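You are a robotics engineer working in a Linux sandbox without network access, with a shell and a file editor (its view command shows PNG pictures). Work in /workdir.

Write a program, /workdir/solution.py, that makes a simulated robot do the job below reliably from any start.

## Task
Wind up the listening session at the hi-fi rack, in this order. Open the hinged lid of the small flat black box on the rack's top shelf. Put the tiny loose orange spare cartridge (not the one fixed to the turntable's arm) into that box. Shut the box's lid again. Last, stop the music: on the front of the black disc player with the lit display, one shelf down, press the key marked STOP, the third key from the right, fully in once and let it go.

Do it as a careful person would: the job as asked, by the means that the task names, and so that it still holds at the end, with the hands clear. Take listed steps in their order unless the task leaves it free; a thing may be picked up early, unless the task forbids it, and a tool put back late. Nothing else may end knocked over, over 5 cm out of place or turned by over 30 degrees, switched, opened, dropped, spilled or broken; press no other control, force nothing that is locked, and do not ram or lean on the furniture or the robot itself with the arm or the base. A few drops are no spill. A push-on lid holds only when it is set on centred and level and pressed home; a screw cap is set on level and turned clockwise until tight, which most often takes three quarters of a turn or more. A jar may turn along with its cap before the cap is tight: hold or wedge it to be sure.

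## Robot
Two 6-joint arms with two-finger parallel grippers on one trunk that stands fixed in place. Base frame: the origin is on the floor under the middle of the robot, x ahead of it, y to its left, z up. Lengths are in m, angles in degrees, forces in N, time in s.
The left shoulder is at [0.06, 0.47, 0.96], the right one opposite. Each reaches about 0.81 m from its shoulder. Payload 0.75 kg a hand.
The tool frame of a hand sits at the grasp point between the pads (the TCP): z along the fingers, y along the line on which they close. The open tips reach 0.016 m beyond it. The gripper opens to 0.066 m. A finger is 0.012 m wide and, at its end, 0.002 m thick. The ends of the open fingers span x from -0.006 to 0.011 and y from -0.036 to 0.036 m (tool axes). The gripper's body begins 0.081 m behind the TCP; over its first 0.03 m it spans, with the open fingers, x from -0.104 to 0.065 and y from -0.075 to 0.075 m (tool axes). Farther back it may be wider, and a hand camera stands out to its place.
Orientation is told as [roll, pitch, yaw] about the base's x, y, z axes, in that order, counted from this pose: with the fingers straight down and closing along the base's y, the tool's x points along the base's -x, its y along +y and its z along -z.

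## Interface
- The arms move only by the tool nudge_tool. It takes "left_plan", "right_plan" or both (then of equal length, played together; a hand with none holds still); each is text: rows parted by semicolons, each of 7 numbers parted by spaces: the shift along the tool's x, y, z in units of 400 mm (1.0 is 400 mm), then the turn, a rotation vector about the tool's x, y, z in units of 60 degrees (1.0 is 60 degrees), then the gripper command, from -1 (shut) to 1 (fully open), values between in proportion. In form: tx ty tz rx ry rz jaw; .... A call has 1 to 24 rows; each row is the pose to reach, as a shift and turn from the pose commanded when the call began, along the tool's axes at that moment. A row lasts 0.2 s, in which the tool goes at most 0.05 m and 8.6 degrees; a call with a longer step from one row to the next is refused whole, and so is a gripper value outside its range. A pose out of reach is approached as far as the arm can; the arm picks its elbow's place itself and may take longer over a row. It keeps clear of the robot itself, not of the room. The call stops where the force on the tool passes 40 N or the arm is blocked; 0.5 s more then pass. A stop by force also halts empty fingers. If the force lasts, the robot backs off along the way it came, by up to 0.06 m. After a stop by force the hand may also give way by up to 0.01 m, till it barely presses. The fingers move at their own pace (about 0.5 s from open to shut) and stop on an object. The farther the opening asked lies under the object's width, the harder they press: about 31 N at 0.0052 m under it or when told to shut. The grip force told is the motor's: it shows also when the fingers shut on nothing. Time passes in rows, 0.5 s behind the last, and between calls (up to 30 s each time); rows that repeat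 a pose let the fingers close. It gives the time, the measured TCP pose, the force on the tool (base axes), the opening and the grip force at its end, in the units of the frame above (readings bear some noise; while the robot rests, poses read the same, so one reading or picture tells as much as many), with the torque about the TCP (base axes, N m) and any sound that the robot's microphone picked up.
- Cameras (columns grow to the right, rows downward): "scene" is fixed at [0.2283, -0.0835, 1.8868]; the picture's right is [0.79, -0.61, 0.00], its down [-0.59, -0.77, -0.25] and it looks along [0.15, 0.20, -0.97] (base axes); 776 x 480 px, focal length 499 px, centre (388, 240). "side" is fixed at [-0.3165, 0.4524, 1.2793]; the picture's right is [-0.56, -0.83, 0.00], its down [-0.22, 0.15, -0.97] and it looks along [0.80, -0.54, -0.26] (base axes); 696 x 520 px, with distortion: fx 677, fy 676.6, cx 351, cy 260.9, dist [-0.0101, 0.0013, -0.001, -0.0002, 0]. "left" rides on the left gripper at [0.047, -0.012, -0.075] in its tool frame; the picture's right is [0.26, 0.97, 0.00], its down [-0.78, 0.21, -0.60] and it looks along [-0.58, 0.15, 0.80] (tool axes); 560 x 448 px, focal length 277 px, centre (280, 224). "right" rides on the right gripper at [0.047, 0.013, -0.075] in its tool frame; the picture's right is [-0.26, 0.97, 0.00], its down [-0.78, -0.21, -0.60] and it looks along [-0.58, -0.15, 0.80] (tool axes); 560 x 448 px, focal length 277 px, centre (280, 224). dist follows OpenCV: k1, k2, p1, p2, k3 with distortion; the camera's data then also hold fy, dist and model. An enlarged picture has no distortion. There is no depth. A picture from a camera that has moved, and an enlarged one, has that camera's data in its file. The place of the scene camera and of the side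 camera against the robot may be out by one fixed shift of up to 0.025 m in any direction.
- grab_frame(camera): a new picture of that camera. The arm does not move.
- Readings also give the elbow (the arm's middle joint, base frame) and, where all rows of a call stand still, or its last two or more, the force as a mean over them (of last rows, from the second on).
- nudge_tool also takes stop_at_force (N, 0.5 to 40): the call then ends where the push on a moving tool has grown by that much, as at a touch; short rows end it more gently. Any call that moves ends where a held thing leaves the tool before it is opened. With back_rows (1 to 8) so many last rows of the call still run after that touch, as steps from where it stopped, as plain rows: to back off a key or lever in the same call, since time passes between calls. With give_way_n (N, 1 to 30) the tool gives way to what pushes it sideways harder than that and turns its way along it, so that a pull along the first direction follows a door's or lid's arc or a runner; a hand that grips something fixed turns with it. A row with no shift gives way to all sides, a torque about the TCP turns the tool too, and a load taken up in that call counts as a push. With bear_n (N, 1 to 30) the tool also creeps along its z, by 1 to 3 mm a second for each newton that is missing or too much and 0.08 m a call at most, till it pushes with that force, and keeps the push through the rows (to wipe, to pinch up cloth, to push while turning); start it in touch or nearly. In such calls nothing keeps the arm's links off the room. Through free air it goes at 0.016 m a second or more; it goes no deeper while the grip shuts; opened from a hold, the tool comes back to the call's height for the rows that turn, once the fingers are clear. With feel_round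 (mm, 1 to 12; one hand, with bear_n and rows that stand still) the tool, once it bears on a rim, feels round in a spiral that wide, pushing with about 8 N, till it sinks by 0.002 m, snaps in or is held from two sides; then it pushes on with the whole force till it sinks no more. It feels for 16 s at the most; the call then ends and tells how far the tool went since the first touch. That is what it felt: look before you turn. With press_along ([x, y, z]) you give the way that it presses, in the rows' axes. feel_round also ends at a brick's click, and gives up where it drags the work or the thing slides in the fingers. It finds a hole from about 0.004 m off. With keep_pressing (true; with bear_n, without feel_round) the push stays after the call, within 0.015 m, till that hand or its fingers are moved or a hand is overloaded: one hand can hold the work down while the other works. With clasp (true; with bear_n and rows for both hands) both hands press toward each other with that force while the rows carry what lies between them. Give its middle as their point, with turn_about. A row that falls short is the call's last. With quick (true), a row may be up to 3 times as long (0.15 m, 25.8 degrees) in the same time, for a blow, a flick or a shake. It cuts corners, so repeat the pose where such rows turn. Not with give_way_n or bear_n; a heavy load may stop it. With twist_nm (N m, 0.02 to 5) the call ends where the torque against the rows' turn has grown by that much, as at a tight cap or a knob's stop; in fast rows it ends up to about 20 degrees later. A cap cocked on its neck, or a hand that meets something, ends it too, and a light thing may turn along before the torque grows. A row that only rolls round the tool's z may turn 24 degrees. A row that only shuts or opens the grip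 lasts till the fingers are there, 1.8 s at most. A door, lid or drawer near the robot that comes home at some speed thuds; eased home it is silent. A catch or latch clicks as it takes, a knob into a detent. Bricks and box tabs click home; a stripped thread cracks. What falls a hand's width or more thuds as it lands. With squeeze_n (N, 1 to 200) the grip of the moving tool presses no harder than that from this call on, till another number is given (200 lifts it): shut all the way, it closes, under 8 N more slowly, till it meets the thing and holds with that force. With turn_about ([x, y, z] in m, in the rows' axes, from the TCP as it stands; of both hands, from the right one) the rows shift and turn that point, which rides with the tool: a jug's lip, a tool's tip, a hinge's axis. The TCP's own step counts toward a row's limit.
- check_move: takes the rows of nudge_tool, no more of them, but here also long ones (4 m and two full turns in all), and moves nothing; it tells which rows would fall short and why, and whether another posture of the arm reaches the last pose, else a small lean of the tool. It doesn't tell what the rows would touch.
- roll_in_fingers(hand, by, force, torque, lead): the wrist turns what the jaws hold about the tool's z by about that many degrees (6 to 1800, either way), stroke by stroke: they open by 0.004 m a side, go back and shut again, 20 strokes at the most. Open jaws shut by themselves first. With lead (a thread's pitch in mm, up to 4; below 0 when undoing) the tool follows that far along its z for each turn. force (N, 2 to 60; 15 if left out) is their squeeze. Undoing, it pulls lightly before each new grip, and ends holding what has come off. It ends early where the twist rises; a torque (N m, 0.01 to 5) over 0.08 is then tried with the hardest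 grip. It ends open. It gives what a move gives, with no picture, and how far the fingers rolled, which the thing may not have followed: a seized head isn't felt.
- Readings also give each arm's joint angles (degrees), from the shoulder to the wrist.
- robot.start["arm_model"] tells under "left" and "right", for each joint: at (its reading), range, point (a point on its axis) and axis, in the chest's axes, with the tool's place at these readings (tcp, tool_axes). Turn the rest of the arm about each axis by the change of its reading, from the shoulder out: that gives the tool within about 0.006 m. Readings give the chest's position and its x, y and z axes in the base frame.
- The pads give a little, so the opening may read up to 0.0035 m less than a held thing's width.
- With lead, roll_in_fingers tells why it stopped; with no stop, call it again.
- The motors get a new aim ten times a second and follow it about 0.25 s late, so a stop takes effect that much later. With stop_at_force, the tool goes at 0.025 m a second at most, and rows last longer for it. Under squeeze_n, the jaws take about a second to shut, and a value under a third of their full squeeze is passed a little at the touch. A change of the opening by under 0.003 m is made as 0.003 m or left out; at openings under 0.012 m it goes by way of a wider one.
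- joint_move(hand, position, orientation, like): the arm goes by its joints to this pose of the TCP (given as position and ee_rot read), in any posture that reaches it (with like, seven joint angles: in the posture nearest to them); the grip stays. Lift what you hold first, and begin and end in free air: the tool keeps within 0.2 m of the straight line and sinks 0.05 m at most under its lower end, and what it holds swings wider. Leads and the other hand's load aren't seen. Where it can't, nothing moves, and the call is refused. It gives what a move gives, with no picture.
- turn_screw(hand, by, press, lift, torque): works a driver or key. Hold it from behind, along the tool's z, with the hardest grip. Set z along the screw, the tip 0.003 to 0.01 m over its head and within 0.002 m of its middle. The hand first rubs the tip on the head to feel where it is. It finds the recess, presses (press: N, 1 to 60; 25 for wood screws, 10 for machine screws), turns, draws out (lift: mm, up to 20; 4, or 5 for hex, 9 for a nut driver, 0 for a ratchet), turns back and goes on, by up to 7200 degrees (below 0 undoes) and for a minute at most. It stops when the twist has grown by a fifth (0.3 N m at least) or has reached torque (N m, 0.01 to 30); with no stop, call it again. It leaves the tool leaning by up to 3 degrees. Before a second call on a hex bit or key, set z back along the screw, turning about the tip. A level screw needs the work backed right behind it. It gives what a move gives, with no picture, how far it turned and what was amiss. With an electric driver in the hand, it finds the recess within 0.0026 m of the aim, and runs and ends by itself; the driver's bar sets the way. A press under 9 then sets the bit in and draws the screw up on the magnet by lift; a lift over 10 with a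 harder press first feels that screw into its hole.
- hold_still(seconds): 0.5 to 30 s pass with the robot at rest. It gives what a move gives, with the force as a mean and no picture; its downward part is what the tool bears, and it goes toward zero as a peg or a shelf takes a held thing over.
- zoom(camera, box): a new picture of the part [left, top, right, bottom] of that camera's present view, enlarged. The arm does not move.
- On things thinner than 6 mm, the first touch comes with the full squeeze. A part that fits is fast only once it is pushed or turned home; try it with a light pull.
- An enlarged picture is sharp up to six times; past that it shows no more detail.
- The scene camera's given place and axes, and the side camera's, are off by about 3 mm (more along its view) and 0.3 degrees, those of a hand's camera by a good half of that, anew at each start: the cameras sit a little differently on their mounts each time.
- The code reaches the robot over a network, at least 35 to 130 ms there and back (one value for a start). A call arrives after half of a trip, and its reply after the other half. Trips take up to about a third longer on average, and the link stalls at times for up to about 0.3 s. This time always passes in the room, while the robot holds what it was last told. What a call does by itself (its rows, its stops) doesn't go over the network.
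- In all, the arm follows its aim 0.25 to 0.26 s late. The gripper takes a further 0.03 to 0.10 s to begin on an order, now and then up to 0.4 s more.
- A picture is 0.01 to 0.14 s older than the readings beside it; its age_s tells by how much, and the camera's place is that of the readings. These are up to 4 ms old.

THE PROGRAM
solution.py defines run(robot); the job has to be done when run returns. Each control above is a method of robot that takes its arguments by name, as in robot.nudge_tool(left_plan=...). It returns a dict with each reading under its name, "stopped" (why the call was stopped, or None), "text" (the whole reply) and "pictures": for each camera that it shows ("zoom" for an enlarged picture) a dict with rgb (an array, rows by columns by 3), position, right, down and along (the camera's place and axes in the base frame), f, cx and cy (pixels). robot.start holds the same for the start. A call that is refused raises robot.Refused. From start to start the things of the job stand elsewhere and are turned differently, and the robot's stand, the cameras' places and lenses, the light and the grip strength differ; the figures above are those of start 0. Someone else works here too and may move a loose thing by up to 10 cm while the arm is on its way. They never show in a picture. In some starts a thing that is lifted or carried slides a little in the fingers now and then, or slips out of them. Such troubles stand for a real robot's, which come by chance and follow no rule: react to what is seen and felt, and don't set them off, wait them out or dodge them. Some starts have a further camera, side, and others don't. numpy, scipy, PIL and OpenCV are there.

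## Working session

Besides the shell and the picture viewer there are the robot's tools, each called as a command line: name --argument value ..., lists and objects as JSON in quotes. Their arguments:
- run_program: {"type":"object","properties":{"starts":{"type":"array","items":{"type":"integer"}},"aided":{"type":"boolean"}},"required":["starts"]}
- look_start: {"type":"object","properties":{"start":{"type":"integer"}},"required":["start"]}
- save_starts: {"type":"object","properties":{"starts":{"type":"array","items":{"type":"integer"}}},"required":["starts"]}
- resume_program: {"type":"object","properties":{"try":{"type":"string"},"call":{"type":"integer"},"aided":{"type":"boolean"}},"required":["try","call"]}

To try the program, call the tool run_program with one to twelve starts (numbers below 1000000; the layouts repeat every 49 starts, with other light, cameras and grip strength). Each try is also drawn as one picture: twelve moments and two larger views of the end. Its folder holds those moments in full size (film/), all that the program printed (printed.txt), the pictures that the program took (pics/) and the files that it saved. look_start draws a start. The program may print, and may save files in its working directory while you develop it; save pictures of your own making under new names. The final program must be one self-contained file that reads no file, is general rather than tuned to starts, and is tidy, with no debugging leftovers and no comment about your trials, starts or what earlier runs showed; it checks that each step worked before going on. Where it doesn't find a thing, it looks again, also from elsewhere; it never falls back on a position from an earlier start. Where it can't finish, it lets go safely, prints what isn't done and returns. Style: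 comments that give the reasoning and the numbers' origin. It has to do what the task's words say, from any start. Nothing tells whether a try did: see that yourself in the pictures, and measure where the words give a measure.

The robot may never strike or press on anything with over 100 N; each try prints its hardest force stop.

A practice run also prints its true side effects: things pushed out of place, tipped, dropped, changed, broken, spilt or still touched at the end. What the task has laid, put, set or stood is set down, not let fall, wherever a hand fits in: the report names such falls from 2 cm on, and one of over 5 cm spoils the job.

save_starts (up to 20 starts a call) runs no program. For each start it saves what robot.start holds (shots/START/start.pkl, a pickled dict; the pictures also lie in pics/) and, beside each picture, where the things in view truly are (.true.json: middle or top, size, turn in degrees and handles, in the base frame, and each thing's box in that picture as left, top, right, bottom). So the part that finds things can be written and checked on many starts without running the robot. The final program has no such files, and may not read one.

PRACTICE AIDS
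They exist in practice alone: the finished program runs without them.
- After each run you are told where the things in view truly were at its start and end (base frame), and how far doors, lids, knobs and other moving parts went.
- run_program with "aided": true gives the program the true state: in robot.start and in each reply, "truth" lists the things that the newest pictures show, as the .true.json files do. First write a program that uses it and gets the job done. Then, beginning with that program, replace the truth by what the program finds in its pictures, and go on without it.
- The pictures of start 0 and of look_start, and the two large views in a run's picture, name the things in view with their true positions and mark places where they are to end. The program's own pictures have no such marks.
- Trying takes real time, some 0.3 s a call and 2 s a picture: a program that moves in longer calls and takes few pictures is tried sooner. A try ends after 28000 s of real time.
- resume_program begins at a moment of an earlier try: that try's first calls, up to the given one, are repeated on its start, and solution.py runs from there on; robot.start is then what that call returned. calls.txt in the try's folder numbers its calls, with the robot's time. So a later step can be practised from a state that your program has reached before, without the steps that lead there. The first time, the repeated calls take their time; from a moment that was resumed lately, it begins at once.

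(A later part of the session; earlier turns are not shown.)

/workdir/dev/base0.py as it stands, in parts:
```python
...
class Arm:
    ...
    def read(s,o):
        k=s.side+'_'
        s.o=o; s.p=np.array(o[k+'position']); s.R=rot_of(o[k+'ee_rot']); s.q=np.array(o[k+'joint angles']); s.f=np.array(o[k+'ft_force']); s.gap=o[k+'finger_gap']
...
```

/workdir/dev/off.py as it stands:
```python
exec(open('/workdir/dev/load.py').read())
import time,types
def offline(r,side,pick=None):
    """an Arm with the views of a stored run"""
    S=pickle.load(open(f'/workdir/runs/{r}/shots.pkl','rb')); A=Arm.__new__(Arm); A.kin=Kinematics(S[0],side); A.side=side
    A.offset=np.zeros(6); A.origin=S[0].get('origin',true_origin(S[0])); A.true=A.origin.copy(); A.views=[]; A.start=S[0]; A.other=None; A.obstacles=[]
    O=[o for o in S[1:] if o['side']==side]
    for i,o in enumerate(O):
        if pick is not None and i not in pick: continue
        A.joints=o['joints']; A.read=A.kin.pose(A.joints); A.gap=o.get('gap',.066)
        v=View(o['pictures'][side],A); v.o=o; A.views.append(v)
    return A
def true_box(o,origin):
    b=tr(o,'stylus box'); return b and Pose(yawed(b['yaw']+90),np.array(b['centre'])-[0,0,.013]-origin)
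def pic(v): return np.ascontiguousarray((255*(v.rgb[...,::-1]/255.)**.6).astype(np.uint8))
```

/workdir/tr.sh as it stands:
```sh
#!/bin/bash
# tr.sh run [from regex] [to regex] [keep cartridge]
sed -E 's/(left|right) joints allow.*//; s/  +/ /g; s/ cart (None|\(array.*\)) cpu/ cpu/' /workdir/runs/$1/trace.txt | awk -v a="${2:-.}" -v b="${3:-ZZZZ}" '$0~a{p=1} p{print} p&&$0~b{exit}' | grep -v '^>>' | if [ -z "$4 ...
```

run_program --starts '[5,20,4,8,16,22]' --aided true

```text
start 5: the program ran to its end; ended at 353 s after 165 calls; force stops 1, the hardest at 40 N; side effects: none; picture: runs/049_start5/film.png
truly, at the start (base frame, m): stylus box lid middle [0.388, 0.315, 0.916], turned to -0.0 degrees (shut 0.0, open 105.0); spare cartridge middle [0.307, -0.03, 0.893], turned -90.0 degrees; stylus box middle [0.389, 0.315, 0.899], turned -83.0 degrees; disc player stop key middle [0.348, -0.108, 0.701], slid to -0.0 (shut 0.0, open 0.002); brass weight middle [0.365, 0.186, 0.986], turned -90.0 degrees; fir cone middle [0.401, -0.728, 0.967], turned -96.0 degrees; black turntable start key middle [0.365, -0.161, 0.98], slid to -0.0 (shut 0.0, open 0.002); black turntable speed key middle [0.365, -0.121, 0.98], slid to -0.0 (shut 0.0, open 0.002); record middle [0.54, 0.054, 0.995], turned -90.0 degrees; black turntable platter middle [0.54, 0.054, 0.981], turned to -0.0 degrees (shut 0.0, open 360.0); fir cone middle [0.349, -0.855, 0.965], turned 76.0 degrees; black turntable cue lever middle [0.582, -0.176, 0.985], turned to -0.0 degrees (shut 0.0, open 50.0)
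truly, at the end (base frame, m): stylus box lid middle [0.38, 0.316, 0.916], turned to -0.0 degrees (shut 0.0, open 105.0); spare cartridge middle [0.367, 0.325, 0.899], turned -15.0 degrees; stylus box middle [0.381, 0.316, 0.899], turned -86.0 degrees; disc player stop key middle [0.348, -0.108, 0.701], slid to -0.0 (shut 0.0, open 0.002); disc player open key middle [0.348, 0.02, 0.701], slid to -0.0 (shut 0.0, open 0.002); disc player play key middle [0.348, -0.03, 0.701], slid to -0.0 (shut 0.0, open 0.002); disc player pause key middle [0.348, -0.07, 0.701], slid to -0.0 (shut 0.0, open 0.002); fir cone middle [0.39, 0.085, 0.791], turned -86.0 degrees; fir cone middle [0.4, -0.09, 0.789], turned -88.0 degrees; disc player back key middle [0.348, -0.148, 0.701], slid to -0.0 (shut 0.0, open 0.002); disc tray middle [0.441, 0.125, 0.726], slid to 0.0 (shut 0.0, open 0.15); disc player next key middle [0.348, -0.184, 0.701], slid to -0.0 (shut 0.0, open 0.002); disc player middle [0.525, 0.0, 0.698], turned -90.0 degrees; red ornament middle [0.35, -0.249, 0.649], turned -90.0 degrees; black turntable speed key middle [0.365, -0.121, 0.98], slid to -0.0 (shut 0.0, open 0.002); audio converter middle [0.475, -0.002, 0.439], turned -90.0 degrees
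truly, parts that move: stylus box lid turns from 0 (shut) to 105 (open) degrees: -0 at the start, -0 to 90 on the way, -0 at the end; disc player stop key slides from 0 (shut) to 2 (open) mm: -0 at the start, -0 to 2 on the way, -0 at the end; black turntable start key slides from 0 (shut) to 2 (open) mm: -0 at the start, -0 to -0 on the way, -0 at the end; black turntable speed key slides from 0 (shut) to 2 (open) mm: -0 at the start, -0 to -0 on the way, -0 at the end; black turntable platter turns from 0 (shut) to 360 (open) degrees: -0 at the start, -0 to -0 on the way, 0 at the end; black turntable cue lever turns from 0 (shut) to 50 (open) degrees: -0 at the start, -0 to -0 on the way, -0 at the end; turntable lid turns from 0 (shut) to 75 (open) degrees: -0 at the start, -0 to -0 on the way, -0 at the end; disc player open key slides from 0 (shut) to 2 (open) mm: -0 at the start, -0 to -0 on the way, -0 at the end
Done.

start 20: the program ran to its end; ended at 314 s after 142 calls; force stops 0; side effects: stylus box was pushed out of place; picture: runs/049_start20/film.png
truly, at the start (base frame, m): stylus box lid middle [0.432, 0.35, 0.916], turned to -0.0 degrees (shut 0.0, open 105.0); spare cartridge middle [0.354, -0.031, 0.893], turned -168.0 degrees; stylus box middle [0.431, 0.35, 0.899], turned 83.0 degrees; disc player stop key middle [0.398, -0.058, 0.701], slid to -0.0 (shut 0.0, open 0.002); brass weight middle [0.415, 0.236, 0.986], turned -90.0 degrees; fir cone middle [0.451, -0.678, 0.967], turned -96.0 degrees; fir cone middle [0.399, -0.805, 0.965], turned 76.0 degrees; record middle [0.59, 0.104, 0.995], turned -90.0 degrees; black turntable platter middle [0.59, 0.104, 0.981], turned to -0.0 degrees (shut 0.0, open 360.0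); black turntable start key middle [0.415, -0.111, 0.98], slid to -0.0 (shut 0.0, open 0.002); turntable lid middle [0.571, 0.054, 1.028], turned to -0.0 degrees (shut 0.0, open 75.0); fir cone middle [0.44, 0.135, 0.791], turned -86.0 degrees
truly, at the end (base frame, m): stylus box lid middle [0.438, 0.297, 0.973], turned to 90.0 degrees (shut 0.0, open 105.0); spare cartridge middle [0.391, -0.086, 0.893], turned -166.0 degrees; stylus box middle [0.438, 0.361, 0.899], turned -180.0 degrees; disc player stop key middle [0.398, -0.058, 0.701], slid to -0.0 (shut 0.0, open 0.002); black turntable speed key middle [0.415, -0.071, 0.98], slid to -0.0 (shut 0.0, open 0.002); black turntable start key middle [0.415, -0.111, 0.98], slid to -0.0 (shut 0.0, open 0.002); fir cone middle [0.45, -0.04, 0.789], turned -88.0 degrees; disc player back key middle [0.398, -0.098, 0.701], slid to -0.0 (shut 0.0, open 0.002); disc player next key middle [0.398, -0.134, 0.701], slid to -0.0 (shut 0.0, open 0.002); disc player pause key middle [0.398, -0.02, 0.701], slid to -0.0 (shut 0.0, open 0.002); fir cone middle [0.495, 0.062, 0.79], turned -93.0 degrees; disc player play key middle [0.398, 0.02, 0.701], slid to -0.0 (shut 0.0, open 0.002); black turntable middle [0.577, 0.054, 0.952], turned -90.0 degrees; fir cone middle [0.44, 0.135, 0.791], turned -86.0 degrees; disc player open key middle [0.398, 0.07, 0.701], slid to -0.0 (shut 0.0, open 0.002); turntable lid middle [0.571, 0.054, 1.028], turned to -0.0 degrees (shut 0.0, open 75.0)
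truly, parts that move: stylus box lid turns from 0 (shut) to 105 (open) degrees: -0 at the start, -0 to 90 on the way, 90 at the end; disc player stop key slides from 0 (shut) to 2 (open) mm: -0 at the start, -0 to -0 on the way, -0 at the end; black turntable platter turns from 0 (shut) to 360 (open) degrees: -0 at the start, -0 to -0 on the way, 0 at the end; black turntable start key slides from 0 (shut) to 2 (open) mm: -0 at the start, -0 to -0 on the way, -0 at the end; turntable lid turns from 0 (shut) to 75 (open) degrees: -0 at the start, -0 to -0 on the way, -0 at the end; black turntable speed key slides from 0 (shut) to 2 (open) mm: -0 at the start, -0 to -0 on the way, -0 at the end; disc tray slides from 0 (shut) to 150 (open) mm: 0 at the start, 0 to 0 on the way, 0 at the end; disc player power key slides from 0 (shut) to 2 (open) mm: -0 at the start, -0 to -0 on the way, -0 at the end
Stopped, as the cartridge doesn't get into the box. Not done: put the cartridge into the box; shut the lid and put the box back; press STOP.

start 4: the program ran to its end; ended at 372 s after 178 calls; force stops 0; side effects: none; picture: runs/049_start4/film.png
truly, at the start (base frame, m): stylus box lid middle [0.479, 0.195, 0.916], turned to -0.0 degrees (shut 0.0, open 105.0); spare cartridge middle [0.452, -0.159, 0.893], turned -14.0 degrees; stylus box middle [0.48, 0.195, 0.899], turned -90.0 degrees; disc player stop key middle [0.498, -0.208, 0.701], slid to -0.0 (shut 0.0, open 0.002); brass weight middle [0.515, 0.086, 0.986], turned -90.0 degrees; black turntable speed key middle [0.515, -0.221, 0.98], slid to -0.0 (shut 0.0, open 0.002); black turntable start key middle [0.515, -0.261, 0.98], slid to -0.0 (shut 0.0, open 0.002); turntable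 lid middle [0.671, -0.096, 1.028], turned to -0.0 degrees (shut 0.0, open 75.0); record middle [0.69, -0.046, 0.995], turned -90.0 degrees; black turntable platter middle [0.69, -0.046, 0.981], turned to -0.0 degrees (shut 0.0, open 360.0)
truly, at the end (base frame, m): stylus box lid middle [0.481, 0.197, 0.916], turned to -0.0 degrees (shut 0.0, open 105.0); spare cartridge middle [0.467, 0.198, 0.899], turned 68.0 degrees; stylus box middle [0.482, 0.197, 0.899], turned -94.0 degrees; disc player stop key middle [0.498, -0.208, 0.701], slid to -0.0 (shut 0.0, open 0.002); black turntable start key middle [0.515, -0.261, 0.98], slid to -0.0 (shut 0.0, open 0.002); black turntable speed key middle [0.515, -0.221, 0.98], slid to -0.0 (shut 0.0, open 0.002)
truly, parts that move: stylus box lid turns from 0 (shut) to 105 (open) degrees: -0 at the start, -0 to 90 on the way, -0 at the end; disc player stop key slides from 0 (shut) to 2 (open) mm: -0 at the start, -0 to 2 on the way, -0 at the end; black turntable speed key slides from 0 (shut) to 2 (open) mm: -0 at the start, -0 to -0 on the way, -0 at the end; black turntable start key slides from 0 (shut) to 2 (open) mm: -0 at the start, -0 to -0 on the way, -0 at the end; turntable lid turns from 0 (shut) to 75 (open) degrees: -0 at the start, -0 to -0 on the way, -0 at the end; black turntable platter turns from 0 (shut) to 360 (open) degrees: -0 at the start, -0 to -0 on the way, -0 at the end; disc tray slides from 0 (shut) to 150 (open) mm: 0 at the start, 0 to 0 on the way, 0 at the end; disc player open key slides from 0 (shut) to 2 (open) mm: -0 at the start, -0 to -0 on the way, -0 at the end
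Done.

start 8: the program ran to its end; ended at 358 s after 170 calls; force stops 0; side effects: none; picture: runs/049_start8/film.png
truly, at the start (base frame, m): stylus box lid middle [0.479, 0.245, 0.916], turned to -0.0 degrees (shut 0.0, open 105.0); spare cartridge middle [0.453, -0.16, 0.893], turned -21.0 degrees; stylus box middle [0.48, 0.245, 0.899], turned -90.0 degrees; disc player stop key middle [0.498, -0.158, 0.701], slid to -0.0 (shut 0.0, open 0.002); brass weight middle [0.515, 0.136, 0.986], turned -90.0 degrees; black turntable speed key middle [0.515, -0.171, 0.98], slid to -0.0 (shut 0.0, open 0.002); black turntable start key middle [0.515, -0.211, 0.98], slid to -0.0 (shut 0.0, open 0.002); turntable lid middle [0.671, -0.046, 1.028], turned to -0.0 degrees (shut 0.0, open 75.0); record middle [0.69, 0.004, 0.995], turned -90.0 degrees; black turntable platter middle [0.69, 0.004, 0.981], turned to -0.0 degrees (shut 0.0, open 360.0); black turntable middle [0.677, -0.046, 0.952], turned -90.0 degrees
truly, at the end (base frame, m): stylus box lid middle [0.48, 0.244, 0.916], turned to -0.0 degrees (shut 0.0, open 105.0); spare cartridge middle [0.467, 0.253, 0.899], turned 78.0 degrees; stylus box middle [0.481, 0.245, 0.899], turned -86.0 degrees; disc player stop key middle [0.498, -0.158, 0.701], slid to -0.0 (shut 0.0, open 0.002); black turntable start key middle [0.515, -0.211, 0.98], slid to -0.0 (shut 0.0, open 0.002)
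truly, parts that move: stylus box lid turns from 0 (shut) to 105 (open) degrees: -0 at the start, -0 to 90 on the way, -0 at the end; disc player stop key slides from 0 (shut) to 2 (open) mm: -0 at the start, -0 to 2 on the way, -0 at the end; black turntable speed key slides from 0 (shut) to 2 (open) mm: -0 at the start, -0 to -0 on the way, -0 at the end; black turntable start key slides from 0 (shut) to 2 (open) mm: -0 at the start, -0 to -0 on the way, -0 at the end; turntable lid turns from 0 (shut) to 75 (open) degrees: -0 at the start, -0 to -0 on the way, -0 at the end; black turntable platter turns from 0 (shut) to 360 (open) degrees: -0 at the start, -0 to -0 on the way, 0 at the end; disc tray slides from 0 (shut) to 150 (open) mm: 0 at the start, 0 to 0 on the way, 0 at the end; disc player open key slides from 0 (shut) to 2 (open) mm: -0 at the start, -0 to -0 on the way, -0 at the end
Done.

start 16: the program ran to its end; ended at 355 s after 170 calls; force stops 0; side effects: none; picture: runs/049_start16/film.png
truly, at the start (base frame, m): stylus box lid middle [0.529, 0.295, 0.916], turned to -0.0 degrees (shut 0.0, open 105.0); spare cartridge middle [0.501, 0.048, 0.893], turned 1.0 degrees; stylus box middle [0.53, 0.295, 0.899], turned -90.0 degrees; disc player stop key middle [0.548, -0.108, 0.701], slid to -0.0 (shut 0.0, open 0.002); brass weight middle [0.565, 0.186, 0.986], turned -90.0 degrees; fir cone middle [0.601, -0.728, 0.967], turned -96.0 degrees; black turntable start key middle [0.565, -0.161, 0.98], slid to -0.0 (shut 0.0, open 0.002)
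truly, at the end (base frame, m): stylus box lid middle [0.532, 0.296, 0.916], turned to -0.0 degrees (shut 0.0, open 105.0); spare cartridge middle [0.522, 0.303, 0.899], turned 72.0 degrees; stylus box middle [0.533, 0.296, 0.899], turned -87.0 degrees; disc player stop key middle [0.548, -0.108, 0.701], slid to -0.0 (shut 0.0, open 0.002)
truly, parts that move: stylus box lid turns from 0 (shut) to 105 (open) degrees: -0 at the start, -0 to 90 on the way, -0 at the end; disc player stop key slides from 0 (shut) to 2 (open) mm: -0 at the start, -0 to 2 on the way, -0 at the end; black turntable start key slides from 0 (shut) to 2 (open) mm: -0 at the start, -0 to -0 on the way, -0 at the end; turntable lid turns from 0 (shut) to 75 (open) degrees: -0 at the start, -0 to -0 on the way, -0 at the end; black turntable platter turns from 0 (shut) to 360 (open) degrees: -0 at the start, -0 to -0 on the way, 0 at the end; black turntable speed key slides from 0 (shut) to 2 (open) mm: -0 at the start, -0 to -0 on the way, -0 at the end; disc tray slides from 0 (shut) to 150 (open) mm: 0 at the start, 0 to 0 on the way, 0 at the end; disc player open key slides from 0 (shut) to 2 (open) mm: -0 at the start, -0 to -0 on the way, -0 at the end
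Done.

start 22: the program ran to its end; ended at 343 s after 167 calls; force stops 0; side effects: none; picture: runs/049_start22/film.png
truly, at the start (base frame, m): stylus box lid middle [0.569, 0.263, 0.916], turned to -0.0 degrees (shut 0.0, open 105.0); spare cartridge middle [0.506, 0.036, 0.893], turned -5.0 degrees; stylus box middle [0.568, 0.263, 0.899], turned 98.0 degrees; disc player stop key middle [0.548, -0.158, 0.701], slid to -0.0 (shut 0.0, open 0.002); black turntable start key middle [0.565, -0.211, 0.98], slid to -0.0 (shut 0.0, open 0.002); black turntable speed key middle [0.565, -0.171, 0.98], slid to -0.0 (shut 0.0, open 0.002)
truly, at the end (base frame, m): stylus box lid middle [0.57, 0.261, 0.916], turned to -0.0 degrees (shut 0.0, open 105.0); spare cartridge middle [0.588, 0.256, 0.899], turned -96.0 degrees; stylus box middle [0.569, 0.261, 0.899], turned 106.0 degrees; disc player stop key middle [0.548, -0.158, 0.701], slid to -0.0 (shut 0.0, open 0.002)
truly, parts that move: stylus box lid turns from 0 (shut) to 105 (open) degrees: -0 at the start, -0 to 90 on the way, -0 at the end; disc player stop key slides from 0 (shut) to 2 (open) mm: -0 at the start, -0 to 2 on the way, -0 at the end; black turntable start key slides from 0 (shut) to 2 (open) mm: -0 at the start, -0 to -0 on the way, -0 at the end; black turntable speed key slides from 0 (shut) to 2 (open) mm: -0 at the start, -0 to -0 on the way, -0 at the end; turntable lid turns from 0 (shut) to 75 (open) degrees: -0 at the start, -0 to -0 on the way, -0 at the end; black turntable platter turns from 0 (shut) to 360 (open) degrees: -0 at the start, -0 to -0 on the way, 0 at the end; disc tray slides from 0 (shut) to 150 (open) mm: 0 at the start, 0 to 0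 on the way, 0 at the end; disc player open key slides from 0 (shut) to 2 (open) mm: -0 at the start, -0 to -0 on the way, -0 at the end
Done.
```

```bash
cd /workdir && ./sm.sh 049
```

```text
== 049_start16 [ 6.5 -1.   0.5] Done.
seek_box h(2,51,0) h(48,87,-23) h(1,81,-60) h(53,71,-90) crack 121/3.9 get_under+ raise(56,67,90) pick+ carry lower(57,66,26) press(58,66,0) h(58,66,-90) h(-2,78,-45) h(42,80,-10) h(5,52,3) press_key+
== 049_start20 [-0.5  6.  -5. ] Stopped, as the cartridge doesn't get into the box. Not done: put the cartridge into the box; shut t
seek_box h(53,56,173) h(7,69,-142) h(55,67,-96) crack 118/4.3 get_under+ raise(60,67,90) pick- plan_relay seek_cartridge pick- seek_cartridge plan_relay seek_cartridge pick- pick- plan_relay seek_cartridge pick-
== 049_start22 [-9.  6. -5.] Done.
seek_box h(40,69,-172) h(6,73,-122) h(53,63,-84) crack 117/6.5 get_under+ raise(50,67,90) pick+ carry lower(50,67,29) press(55,63,0) h(55,63,-89) h(0,76,-127) h(46,77,-163) h(41,67,-164) press_key+
== 049_start4 [-5.5 -5.  -1. ] Done.
seek_box h(2,51,0) h(48,89,-21) h(1,85,-54) h(52,75,-94) crack 120/-0.0 get_under- get_under+ raise(61,67,90) pick+ carry lower(60,68,26) press(62,66,0) h(62,66,-89) h(2,76,-40) h(45,80,-4) h(4,53,-4) press_key+
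== 049_start5 [-2.5  0.5 -4. ] Done.
seek_box h(61,71,7) h(2,88,-19) h(51,82,-47) h(6,74,-91) h(57,61,-91) crack 117/3.4 !get_unde get_under+ raise(60,67,90) pick+ carry lower(62,66,27) press(63,65,0) h(63,65,-90) h(7,73,-42) h(53,72,4) !thread(lean 4) press_key+
== 049_start8 [14.   2.5 -4. ] Done.
seek_box h(2,51,0) h(51,86,-24) h(5,77,-63) h(58,65,-90) crack 123/3.5 get_under+ raise(59,67,90) pick+ carry lower(59,67,27) press(60,66,0) h(60,66,-90) h(7,75,-38) h(54,74,3) h(3,51,4) press_key+
```

```bash
cd /workdir && ./tr.sh 049_start20 'raise_lid' ZZZ 1 | sed -E 's/box [-0-9 ]*y-?[0-9]+ t0 lid [-0-9.]+ \|//; s/box \[[^]]*\] -?[0-9]+ lid [0-9]+//' | grep -v -E '^raise|^tour' | cut -c1-130 | head -50; grep '^<< \(pick\|seek_c\|plan_r\)' runs/049_start20/trace.txt | sed -E 's/box.*cart/cart/'
```

```text
<< raise_lid  cpu 0.2
<< look_into_box .0 cpu 4.0
<< open_lid .0 cpu 7.0
stow_cart:1182 r n2 t144 tip -126 -779 301 h-16 d78 g65 f 0 0 0 |  c -24 -325 7 y-168 t0 
pick:1208 l n32 t152 tip -44 -326 44 h10 d45 g65 f -4 23 0 |  c 13 -380 7 y-166 t0 
<< pick False .0 cpu 0.3
stow_cart:1182 r n2 t153 tip -126 -779 302 h-16 d78 g65 f 0 0 0 |  c 13 -380 7 y-166 t0 
stow_cart:1185 l n39 t162 tip -122 190 291 h17 d81 g65 f 9 -1 9 |  c 13 -380 7 y-166 t0 
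<< plan_relay .0 cpu 0.4
seek_cart:1131 l n2 t164 tip -122 190 291 h17 d81 g65 f 9 -1 8 |  c 13 -380 7 y-166 t0 
<< seek_cartridge .0 cpu 0.7
stow_cart:1182 r n28 t184 tip -124 -780 295 h-17 d79 g65 f 3 2 -7 |  c 13 -380 7 y-166 t0 
pick:1208 l n64 t199 tip -17 -375 40 h-1 d27 g65 f -1 -2 4 |  c 13 -380 7 y-166 t0 
<< pick False .0 cpu 0.7
seek_cart:1131 r n2 t200 tip -125 -780 298 h-16 d79 g65 f 2 1 0 |  c 13 -380 7 y-166 t0 
<< seek_cartridge .0 cpu 0.6
stow_cart:1182 r n2 t219 tip -125 -780 299 h-16 d79 g65 f 2 0 0 |  c 13 -380 7 y-166 t0 
stow_cart:1185 l n25 t225 tip -123 189 293 h19 d80 g65 f 3 -1 -5 |  c 13 -380 7 y-166 t0 
<< plan_relay .0 cpu 0.4
seek_cart:1131 l n2 t227 tip -124 189 293 h19 d80 g65 f 3 -2 -5 |  c 13 -380 7 y-166 t0 
<< seek_cartridge .0 cpu 0.7
stow_cart:1182 r n28 t246 tip -123 -780 296 h-18 d79 g65 f 2 2 -8 |  c 13 -380 7 y-166 t0 
pick:1208 l n49 t259 tip -19 -379 36 h6 d20 g65 f -4 26 3 |  c 13 -380 7 y-166 t0 
<< pick False .0 cpu 0.5
stow_cart:1182 r n2 t260 tip -124 -780 298 h-17 d79 g65 f 3 0 0 |  c 13 -380 7 y-166 t0 
pick:1208 l n8 t262 tip -37 -384 34 h-6 d45 g65 f 6 -30 -2 |  c 13 -380 7 y-166 t0 
<< pick False .0 cpu 0.2
stow_cart:1182 r n2 t264 tip -124 -779 298 h-17 d78 g65 f 4 1 0 |  c 13 -380 7 y-166 t0 
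stow_cart:1185 l n68 t280 tip -123 191 291 h20 d81 g65 f -1 0 6 |  c 13 -380 7 y-166 t0 
<< plan_relay .0 cpu 0.4
seek_cart:1131 l n2 t281 tip -123 191 290 h21 d81 g65 f -1 -1 5 |  c 13 -380 7 y-166 t0 
<< seek_cartridge .0 cpu 0.8
stow_cart:1182 r n28 t302 tip -122 -780 296 h-17 d79 g65 f 1 2 -8 |  c 13 -380 7 y-166 t0 
pick:1208 l n47 t314 tip -18 -378 37 h5 d20 g65 f -4 27 2 |  c 13 -380 7 y-166 t0 
<< pick False .0 cpu 1.2
<< pick False cart (array([  14., -380.,    6.]), 123) cpu 0.3
<< plan_relay  cart (array([  14., -380.,    6.]), 123) cpu 0.4
<< seek_cartridge  cart (array([   7., -376.,   11.]), 105) cpu 0.7
<< pick False cart None cpu 0.7
<< seek_cartridge  cart (array([  13., -376.,    7.]), 103) cpu 0.6
<< plan_relay  cart (array([  13., -376.,    7.]), 103) cpu 0.4
<< seek_cartridge  cart (array([   6., -376.,   11.]), -75) cpu 0.7
<< pick False cart (array([ -19., -386.,    8.]), 173) cpu 0.5
<< pick False cart (array([  10., -379.,    9.]), 103) cpu 0.2
<< plan_relay  cart (array([  10., -379.,    9.]), 103) cpu 0.4
<< seek_cartridge  cart (array([   6., -377.,   12.]), -77) cpu 0.8
<< pick False cart (array([ -30., -386.,   10.]), 16) cpu 1.2
```

```bash
cd /workdir && cat dev/e23.py | head -30; python3 - <<'E'
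import glob,re
for d in sorted(glob.glob('/workdir/runs/0[2-4]*')):
    try: L=open(d+'/trace.txt').read().split('\n')
    except: continue
    last=None;lb=None
    for l in L:
        m=re.search(r'\| c (-?\d+) (-?\d+) (-?\d+) y(-?\d+)',l)
        if m:
            c=tuple(map(int,m.groups()))
            if last and last[1]<0 and c[2]<9 and abs(c[0]-last[0])+abs(c[1]-last[1])>20 and not l.startswith(('carry','let_go')): print(d[-11:],l[:14],last,c)
            last=c
E
```

```text
exec(open('/workdir/dev/off.py').read())
def views(r,side):
    S=pickle.load(open(f'/workdir/runs/{r}/shots.pkl','rb')); A=offline(r,side,pick=[]); out=[]
    O=[o for o in S[1:] if o['side']==side]
    for o in O:
        A.offset,A.origin=(o['offset'],o['origin']) if np.any(o['offset']) else (O[-1]['offset'],O[-1]['origin']); A.joints=o['joints']; A.read=A.kin.pose(A.joints); A.gap=o['gap']; v=View(o['pictures'][side],A); v.o=o; out.append(v)
    return out
if __name__=='__main__':
    ims=[]
    for r,i in (('029_start5',7),('029_start20',7),('029_start16',7),('028_start8',6)):
        v=views(r,'right')[i]; im,sh=flat_patch(v,Pose(PANEL,STOP_KEY),480,300,0.0001); ims.append(im)
    pickle.dump(ims,open('/tmp/ims.pkl','wb'))
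    cv2.imwrite('pics/m.png',np.vstack([np.hstack([cv2.normalize(i,None,0,255,cv2.NORM_MINMAX).astype(np.uint8) for i in ims[k:k+2]]) for k in (0,2)]))
/031_start1 pick:1134      (-20, -161, 7, 106) (-8, -209, 7, 106)
/031_start1 stow_cartrid:1 (-8, -209, 7, 106) (-3, -228, 7, 106)
/031_start2 pick:1134      (-21, -274, 7, -90) (-9, -204, 7, -88)
049_start20 pick:1208      (-24, -325, 7, -168) (13, -380, 7, -166)
```

```bash
cd /workdir; ls; ls src dev runs | head -150; wc -l src/*.py
```

```text
dev
fk.sh
lib_dev.py
mk.sh
pics
runs
shots
sm.sh
solution.py
src
src_old
start0
tl.sh
tp.sh
tr.sh
dev:
aid.py
an1.py
an10.py
an11.py
an12.py
an13.py
an14.py
an15.py
an16.py
an2.py
an3.py
an4.py
an5.py
an6.py
an7.py
an8.py
an9.py
base0.py
dbg.py
e1.py
e10.py
e11.py
e12.py
e13.py
e14.py
e15.py
e16.py
e17.py
e18.py
e19.py
e2.py
e20.py
e21.py
e22.py
e23.py
e24.py
e25.py
e26.py
e27.py
e28.py
e3.py
e4.py
e5.py
e6.py
e7.py
e8.py
e9.py
fake.py
full.py
label.txt
label_hi.npy
load.py
mont.py
off.py
p1.py
p2.py
p3.py
p4.py
p5.py
p6.py
p7.py
p8.py
rect.py
resume.py
trace.py
vis0.py

runs:
003_start0
004_start0
005_start4
006_start4
007_start4
008_start10
008_start16
008_start3
009_start2
010_start3
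010_start4
011_start4
012_start8
013_start8
014_start8
015_start8
016_start8
017_start8
018_start8
019_start29
019_start3
020_start2
020_start5
020_start8
021_start2
021_start5
021_start8
022_start2
022_start5
023_start2
023_start5
024_start3
025_start3
025_start6
026_start6
027_start6
028_start2
028_start8
029_start16
029_start20
029_start5
030_start0
030_start3
031_start1
031_start2
031_start6
031_start9
032_start1
032_start10
032_start13
032_start2
032_start6
032_start7
033_start7
034_start18
034_start21
034_start24
034_start5
034_start6
034_start7
035_start5
036_start5
037_start18
038_start18
038_start21
038_start5
038_start7
039_start7
040_start7
041_start7
042_start7
043_start5
044_start5
045_start5
046_start5
047_start5
048_start5
049_start16
049_start20
049_start22
049_start4
  125 src/a_core.py
   69 src/b_room.py
  230 src/c_arm.py
   56 src/d_view.py
   79 src/e_survey.py
  165 src/f_box.py
   74 src/g_things.py
  663 src/h_job.py
 1461 total
```

```bash
cd /workdir; cat src/a_core.py src/b_room.py src/c_arm.py
```

```text
from itertools import product

import cv2
import numpy as np
from scipy.optimize import least_squares
from scipy.sparse import coo_matrix
from scipy.sparse.csgraph import dijkstra
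from scipy.spatial.transform import Rotation

# ---------------------------------------------------------------- geometry

X, Y, Z = np.eye(3)
FINGERS_DOWN = np.diag([-1.0, 1.0, -1.0])    # the tool's axes at roll = pitch = yaw = 0


class Failed(Exception):
    """A step could not be done."""


def turn(vector):
    return Rotation.from_rotvec(vector).as_matrix()


def turn_vector(matrix):
    return Rotation.from_matrix(matrix).as_rotvec()


def yawed(degrees):
    return turn(Z * np.radians(degrees))


def wrap(degrees):
    return (degrees + 180) % 360 - 180


def aim(heading, dip, roll=0):
    """Tool axes with the fingers on this heading and dipped this far under level.

    At roll 0 the fingers close sideways and the hand camera is under them.
    """
    return yawed(heading) @ turn(Y * np.radians(dip - 90)) @ FINGERS_DOWN @ yawed(roll)


def nearest_rotation(matrix):
    u, _, v = np.linalg.svd(matrix)
    return u @ v


class Pose:
    """Axes R and origin p; pose @ x carries points or poses out of this frame."""

    def __init__(self, R, p):
        self.R, self.p = np.array(R, float), np.array(p, float)

    def __matmul__(self, other):
        if isinstance(other, Pose):
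            return Pose(self.R @ other.R, self.R @ other.p + self.p)
        return np.asarray(other, float) @ self.R.T + self.p

    def inv(self):
        return Pose(self.R.T, -self.R.T @ self.p)

    def shifted(self, by):
        return Pose(self.R, self.p + by)

    def toward(self, other, share):
        step = turn_vector(self.R.T @ other.R) * share
        return Pose(self.R @ turn(step), self.p + (other.p - self.p) * share)

    def apart(self, other):
        """Distance (m) and angle (degrees) to another pose."""
        angle = np.linalg.norm(turn_vector(self.R.T @ other.R))
        return np.linalg.norm(other.p - self.p), np.degrees(angle)

    @property
    def yaw(self):
        return np.degrees(np.arctan2(self.R[1, 0], self.R[0, 0]))


def with_point_at(place, R, point):
    """The tool pose with axes R that has this point of the tool at that place."""
    return Pose(R, np.asarray(place, float) - R @ point)


class Kinematics:
    """The six turning joints of one arm, from robot.start["arm_model"]."""

    def __init__(self, start, side):
        model = start["arm_model"][side]
        self.used = np.flatnonzero(np.linalg.norm(model["axis"], axis=1) > 0.5)
        chest = Pose(nearest_rotation(np.array(start["chest axes"]).T), start["chest position"])
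        self.zero = np.radians(model["at"])[self.used]
        self.low, self.high = np.radians(model["range"])[self.used].T
        self.point = chest @ np.array(model["point"])[self.used]
        axis = np.array(model["axis"])[self.used] @ chest.R.T
        self.axis = axis / np.linalg.norm(axis, axis=1, keepdims=True)
        self.cross = np.array([np.cross(np.eye(3), a) for a in self.axis])
        self.tool = chest @ Pose(nearest_rotation(np.array(model["tool_axes"]).T), model["tcp"])

    def chain(self, q):
        """Tool axes, tool place, joint places and joint axes for joint angles (..., 6)."""
        angle = (np.asarray(q) - self.zero)[..., None, None]
        steps = np.eye(3) + np.sin(angle) * self.cross + (1 - np.cos(angle)) * (self.cross @ self.cross)
        R, place, places, axes = np.eye(3), self.point[0], [], []
        for i, end in enumerate([*self.point[1:], self.tool.p]):
            R = R @ steps[..., i, :, :]
            places.append(np.broadcast_to(place, R.shape[:-1]))
            axes.append(R @ self.axis[i])
            place = place + R @ (end - self.point[i])
        return R @ self.tool.R, place, np.stack(places, -2), np.stack(axes, -2)

    def pose(self, q):
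        return Pose(*self.chain(q)[:2])

    def solve(self, pose, q):
        """Joint angles for a pose, by damped Newton steps from q; None if there are none."""
        for _ in range(40):
            R, p, places, axes = self.chain(q)
            error = np.r_[pose.p - p, turn_vector(pose.R @ R.T)]
            if np.abs(error).max() < 1e-5:
                return q
            jacobian = np.c_[np.cross(axes, p - places), axes].T
            step = jacobian.T @ np.linalg.solve(jacobian @ jacobian.T + 1e-6 * np.eye(6), error)
            q = q + step * min(1, 0.4 / np.abs(step).max())
        return None


# ---------------------------------------------------------------- the hand and the room
# All sizes were measured in camera pictures. The rack's frame has its origin on the top
# shelf under the turntable's front left corner, x toward the wall and y to the left.

SHELF_Z = 0.886            # the top shelf over the floor
SHELF_LEFT = 0.105         # its left edge
SHELF_RIGHT = -0.586
SHELF_MIDDLE = -0.24       # where its front edge is hollowed out most
COVER_Z = 0.158            # top of the turntable's clear cover
OPEN = 0.066               # the gripper's full opening
TIP_Z = 0.016              # fingertips beyond the TCP


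def shelf_front(y):
    """x of the shelves' hollow front edge."""
    return np.interp(np.abs(y - SHELF_MIDDLE), [0, 0.10, 0.20, 0.25, 0.30, 0.35],
                     [-0.033, -0.038, -0.057, -0.077, -0.102, -0.102])


def cuboid_points(low, high, pitch=0.015):
    grid = np.meshgrid(*[np.linspace(a, b, int(np.ceil((b - a) / pitch)) + 1)
                         for a, b in zip(low, high)], indexing="ij")
    points = np.stack(grid, -1).reshape(-1, 3)
    return points[(np.isclose(points, low) | np.isclose(points, high)).any(1)]


def finger_points(side, gap):
    """Outline of a finger: 13 x 2 mm at its tip, tapering out to 57 x 27 mm at its root."""
    return np.array([[x, side * (gap / 2 + y), TIP_Z - back]
                     for back in np.linspace(0, 0.066, 7)
                     for x in (-0.005 - 0.47 * back, 0.008 + 0.2 * back)
                     for y in (0, 0.002 + 0.38 * back)])


SHUT_FINGERS = np.vstack([finger_points(side, 0) for side in (-1, 1)])
HAND_PARTS = [
    cuboid_points((-0.021, -0.075, -0.111), (0.021, 0.075, -0.078)),    # finger rails
    cuboid_points((-0.036, -0.027, -0.078), (0.021, 0.027, -0.050), 0.03),    # roots of the shut fingers
    cuboid_points((-0.110, -0.022, -0.148), (-0.033, 0.022, -0.092)),   # bracket on the back
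    cuboid_points((0.035, -0.026, -0.092), (0.065, 0.026, -0.061)),     # hand camera
    cuboid_points((-0.033, -0.033, -0.225), (0.033, 0.033, -0.111), 0.02)]    # motor and wrist
HAND_BODY = np.vstack(HAND_PARTS)


def cuboid_distance(points, low, high):
    outside = np.maximum(np.subtract(low, points), np.subtract(points, high))
    return np.linalg.norm(np.maximum(outside, 0), axis=-1) + np.minimum(outside.max(-1), 0)


def room_distance(points, origin, ignore=()):
    """Distance of points (base frame) from the fixed things, with the rack's origin at this place."""
    local = points - origin
    x, y, z = np.moveaxis(local, -1, 0)
    plan = np.maximum(shelf_front(y) - x, np.maximum(y - SHELF_LEFT, SHELF_RIGHT - y))
    level = np.minimum(np.abs(z + 0.013) - 0.013, z + 0.225)    # top shelf; all from the next one down
    parts = {
        "shelf": np.hypot(np.maximum(plan, 0), np.maximum(level, 0)) + np.minimum(np.maximum(plan, level), 0),
        "pillars": np.hypot(np.hypot(x + 0.055, np.abs(y - SHELF_MIDDLE) - 0.30), np.maximum(z + 0.04, 0)) - 0.036,
        "turntable's feet": cuboid_distance(local, (0.02, -0.46, 0), (0.38, -0.02, 0.033)),
        "plinth": cuboid_distance(local, (0, -0.48, 0.033), (0.40, 0, 0.080)),
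        "cover": cuboid_distance(local, (0.0105, -0.4725, 0.080), (0.40, -0.0075, COVER_Z)),
        "player": cuboid_distance(local, (0.020, -0.46, -0.23), (0.36, -0.02, -0.118)),
        "fir cones on it": cuboid_distance(local, (0.04, -0.46, -0.118), (0.36, -0.02, -0.06)),
        "left speaker": cuboid_distance(local, (-0.12, 0.58, -1), (0.4, 1.1, 0.25)),
        "right speaker": cuboid_distance(local, (-0.07, -1.3, -1), (0.4, -0.86, 0.11)),
        "robot's table": cuboid_distance(points, (-1, -0.6, 0.772), (0.178, 0.6, 0.836))}
    return np.min([d for name, d in parts.items() if name not in ignore], axis=0)


# ---------------------------------------------------------------- moving an arm

# A joint comes to rest short of its aim by its sag and by its friction, the latter against the
# way it last moved (degrees, from commands against readings). Aiming that much further cancels it.
SAG = np.radians([0, -2.7, -0.7, 0, 0, 0])    # for each metre that the wrist is out from the shoulder
FRICTION = np.radians([0.13, 0.83, 0.43, 0.2, 0.27, 0.16])
FREE_AIR = 0.025    # clearance on the way from one place to another
FELL_SHORT = "out of reach"    # in the reply, if the robot left out rows to keep clear of itself


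class Arm:
    """One arm. Its poses are in the rack's frame, with the joint offsets that its camera found."""

    def __init__(self, robot, side):
        self.robot, self.side = robot, side
        self.kin = Kinematics(robot.start, side)
        self.offset = np.zeros(6)
        self.origin = np.zeros(3)    # of the rack, in the base frame, as this arm sees it
        self.views, self.sounds = [], []
        self.jaw = OPEN
        self.other = None
        self.obstacles = []          # loose things to keep clear of: (pose, low corner, high corner)
        self.random = np.random.default_rng(0)
        self.way = np.zeros(6)       # in which each joint last moved, from -1 to 1
        self.trim = np.zeros(6)      # what is left of the lag near the present posture
        self.take(robot.start)
        # Beside the shoulder, higher than all the furniture, out of the scene camera's way.
        self.command(Pose(aim(0, 80), [0.25, 0.48 if side == "left" else -0.48, 1.2]))
        self.rest = self.goal

    def command(self, pose):
        """Rows count from the commanded pose, which no reading tells. This move sets it outright."""
        angles = Rotation.from_matrix(pose.R @ FINGERS_DOWN).as_euler("xyz", degrees=True)
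        self.take(self.robot.joint_move(hand=self.side, position=pose.p.tolist(), orientation=angles.tolist(),
                                        like=list(self.reply[self.side + "_joint angles"])))
        self.commanded, self.goal = pose, self.joints

    def take(self, reply):
        self.reply = reply
        self.sounds += [line for line in reply.get("text", "").splitlines() if line.startswith("heard")]
        R = Rotation.from_euler("xyz", reply[self.side + "_ee_rot"], degrees=True).as_matrix()
        self.read = Pose(R @ FINGERS_DOWN, reply[self.side + "_position"])
        rough = np.radians(reply[self.side + "_joint angles"])[self.kin.used]
        fine = self.kin.solve(self.read, rough)    # the pose is told more finely than the angles
        self.joints = rough if fine is None or np.abs(fine - rough).max() > 0.02 else fine
        self.gap, self.force = reply[self.side + "_finger_gap"], np.array(reply[self.side + "_ft_force"])

    def clicked(self, since):
        return any("click" in sound for sound in self.sounds[since:])

    @property
    def q(self):
        return self.joints + self.offset

    @property
    def pose(self):
        return self.pose_at(self.q)

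    def pose_at(self, q):
        return self.kin.pose(q).shifted(-self.origin)

    def look(self):
        self.views.append(View(self.robot.grab_frame(camera=self.side)["pictures"][self.side], self))
        return self.views[-1]

    def clearance(self, q, gap=OPEN, ignore=(), fingers=True):
        """Least distance of the arm from the room and from the other arm, for postures (..., 6)."""
        R, p, places, _ = self.kin.chain(q)
        hand = np.vstack([HAND_BODY] + [finger_points(side, gap) for side in (-1, 1) if fingers])
        points = np.concatenate([hand @ np.swapaxes(R, -1, -2) + p[..., None, :], link_points(places)], -2)
        radius = np.r_[np.zeros(len(hand)), np.full(points.shape[-2] - len(hand), 0.04)]
        distance = room_distance(points, self.origin, ignore)
        for pose, low, high in [] if "loose" in ignore else self.obstacles:
            distance = np.minimum(distance, cuboid_distance(pose.inv() @ (points - self.origin), low, high))
        if self.other:
            R, p, places, _ = self.other.kin.chain(self.other.q)
            spine = np.vstack([link_points(places), np.linspace(places[4], p, 5)])
            near = np.linalg.norm(points[..., ::5, None, :] - spine, axis=-1).min(-1) - 0.11
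            distance[..., ::5] = np.minimum(distance[..., ::5], near)
        return (distance - radius).min(-1)

    def allowed(self, q, spare=1.0):
        """Inside the joints' ranges, the elbow bent, and away from the straight wrist, where it flips."""
        read = q - self.offset
        inside = ((read > self.kin.low + 0.06 * spare) & (read < self.kin.high - 0.06 * spare)).all(-1)
        return inside & (read[..., 2] > np.radians(14) * spare) & (read[..., 4] > np.radians(13) * spare)

    def posture(self, pose, near=None):
        """Allowed joint angles for a pose, or None."""
        pose = pose.shifted(self.origin)
        wrist = pose @ (-0.2 * Z) - self.kin.point[1]
        if np.linalg.norm(wrist) > 0.606:    # upper arm plus forearm
            return None
        base = np.arctan2(wrist[1], wrist[0])
        seeds = [self.q if near is None else near] + [[base, 0.2, 1.5, a, 1.0, -a] for a in (0, 1.5, -1.5)]
        for seed in seeds:
            q = self.kin.solve(pose, np.array(seed))
            if q is not None:
                if q[4] < 0:    # the wrist's other solution
                    q = q * [1, 1, 1, 1, -1, 1] + [0, 0, 0, np.pi, 0, np.pi]
                q = (q + np.pi) % (2 * np.pi) - np.pi
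                if self.allowed(q):
                    return q
        return None

    def track(self, poses, q, step=0.02, angle=6.0, spare=1.0):
        """Postures along straight lines from posture q through these poses, or None."""
        last, path = self.pose_at(q), []
        for pose in poses:
            length, swing = last.apart(pose)
            count = int(max(length / step, swing / angle)) + 1
            for i in range(1, count + 1):
                before, q = q, self.kin.solve(last.toward(pose, i / count).shifted(self.origin), q)
                if q is None or not self.allowed(q, spare) or np.abs(q - before).max() > 0.5:
                    return None
                path.append(q)
            last = pose

    def reaches(self, poses):
        return self.track(poses, self.goal + self.offset, spare=0.5) is not None

    def slide(self, poses, step=0.02, angle=6.0, **options):
        """Move in straight lines through these poses. This may use up margins that the plans keep."""
        path = self.track(poses, self.goal + self.offset, step, angle, spare=0.4)
        if path is None:
            raise Failed(f"the {self.side} arm can't follow its path")
        return self.follow(path, **options)

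    def route(self, goal):
        """Postures through free air to the goal: direct, or by way of one or two random ones."""
        start = self.goal + self.offset
        ends = np.minimum(self.clearance(np.array([start, goal])) - 0.003, FREE_AIR)

        def free(path):    # close to either end, as much room as there is at that end is enough
            need = np.min([room + 0.03 * np.abs(path - end).max(1) for room, end in zip(ends, (start, goal))], 0)
            inner = np.abs(path - start).max(1) > 0.15
            return self.allowed(path[inner]).all() and (self.clearance(path) >= np.minimum(need, FREE_AIR)).all()

        if free(joint_line(start, goal)):
            return joint_line(start, goal)
        trees = [[(start, [start])], [(goal, [goal])]]
        for attempt in range(1500):
            middle = start + (goal - start) * self.random.random()
            via = middle + self.random.normal(0, 0.15 + attempt / 1500, 6) - [0, 0.15, 0, 0, 0, 0]
            if not self.allowed(via) or self.clearance(via) < FREE_AIR:
                continue
            joined = []
            for tree in trees:
                node, way = min(tree, key=lambda item: np.abs(item[0] - via).sum())
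                if free(joint_line(node, via)):
                    tree.append((via, way + [via]))
                    joined.append(way + [via])
            if len(joined) == 2:
                way = joined[0] + joined[1][-2::-1]
                return np.vstack([joint_line(a, b) for a, b in zip(way, way[1:])])
        raise Failed(f"no free way for the {self.side} arm")

    def go(self, goal, **options):
        """Move through free air to a posture or a pose."""
        if isinstance(goal, Pose):
            goal = self.posture(goal)
        if goal is None:
            raise Failed(f"a pose is out of the {self.side} arm's reach")
        self.trim = np.zeros(6)
        for _ in range(3):    # near the straight wrist, friction alone can read as 40 N and stop the arm
            if not self.follow(self.route(goal), **options):
                return
        raise Failed(f"the {self.side} arm is blocked")

    def true_up(self):
        """In free air: let the moves that follow make up for what the joints are now off their goal."""
        self.trim = np.clip(self.trim + self.goal - self.joints, -0.01, 0.01)

    def ease(self):
        """Start the next move from where the hand is, not from where it was pushing toward."""
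        self.goal = self.joints

    def park(self):
        self.go(self.rest + self.offset)

    def sag(self, q):
        places = self.kin.chain(q)[2]
        return SAG * np.linalg.norm((places[4] - places[1])[:2])

    def follow(self, path, jaw=None, hold=1, **options):
        """Send postures as rows. Returns why the robot stopped, if it did."""
        if jaw is not None:
            self.jaw = jaw
        rows, before = [], self.commanded
        for q in np.asarray(path) - self.offset:
            change, self.goal = q - self.goal, q
            self.way = self.way + (np.sign(change) - self.way) * np.clip(np.abs(change) / np.radians(0.08), 0, 1)
            pose = self.kin.pose(q + self.sag(q) + FRICTION * self.way + self.trim)
            length, swing = before.apart(pose)
            count = int(max(length / 0.045, swing / 8.0)) + 1    # a row's limits, with a margin
            rows += [before.toward(pose, i / count) for i in range(1, count + 1)]
            before = pose
        return self.send(rows + rows[-1:] * hold, **options)

    def send(self, rows, **options):
        for first in range(0, len(rows), 24):
            part, back = rows[first:first + 24], self.commanded.inv()
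            numbers = [[*(back @ pose.p) / 0.4, *np.degrees(turn_vector(back.R @ pose.R)) / 60,
                        2 * self.jaw / OPEN - 1] for pose in part]
            plan = "; ".join(" ".join(f"{value:.5f}" for value in row) for row in numbers)
            self.take(self.robot.nudge_tool(**{self.side + "_plan": plan}, **options))
            self.commanded = part[-1]
            stopped = self.reply["stopped"] or (FELL_SHORT if FELL_SHORT in self.reply["text"] else None)
            if stopped:    # the commanded pose is now unknown; it can be a centimetre from the read one
                self.command(self.kin.pose(self.joints + self.sag(self.joints)))
                return stopped
        return None

    def set_jaw(self, gap, **options):
        self.jaw = gap
        return self.send([self.commanded] * 3, **options)


def joint_line(a, b):
    return np.linspace(a, b, int(np.abs(b - a).max() / 0.07) + 2)[1:]


def link_points(places):
    """Points along the upper arm and the forearm, from the places of the joints."""
    share = np.linspace(0, 1, 9)[:, None]
    shoulder, elbow, wrist = (places[..., None, i, :] for i in (1, 2, 4))
    return np.concatenate([shoulder + (elbow - shoulder) * share[4:], elbow + (wrist - elbow) * share[1:]], -2)
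```

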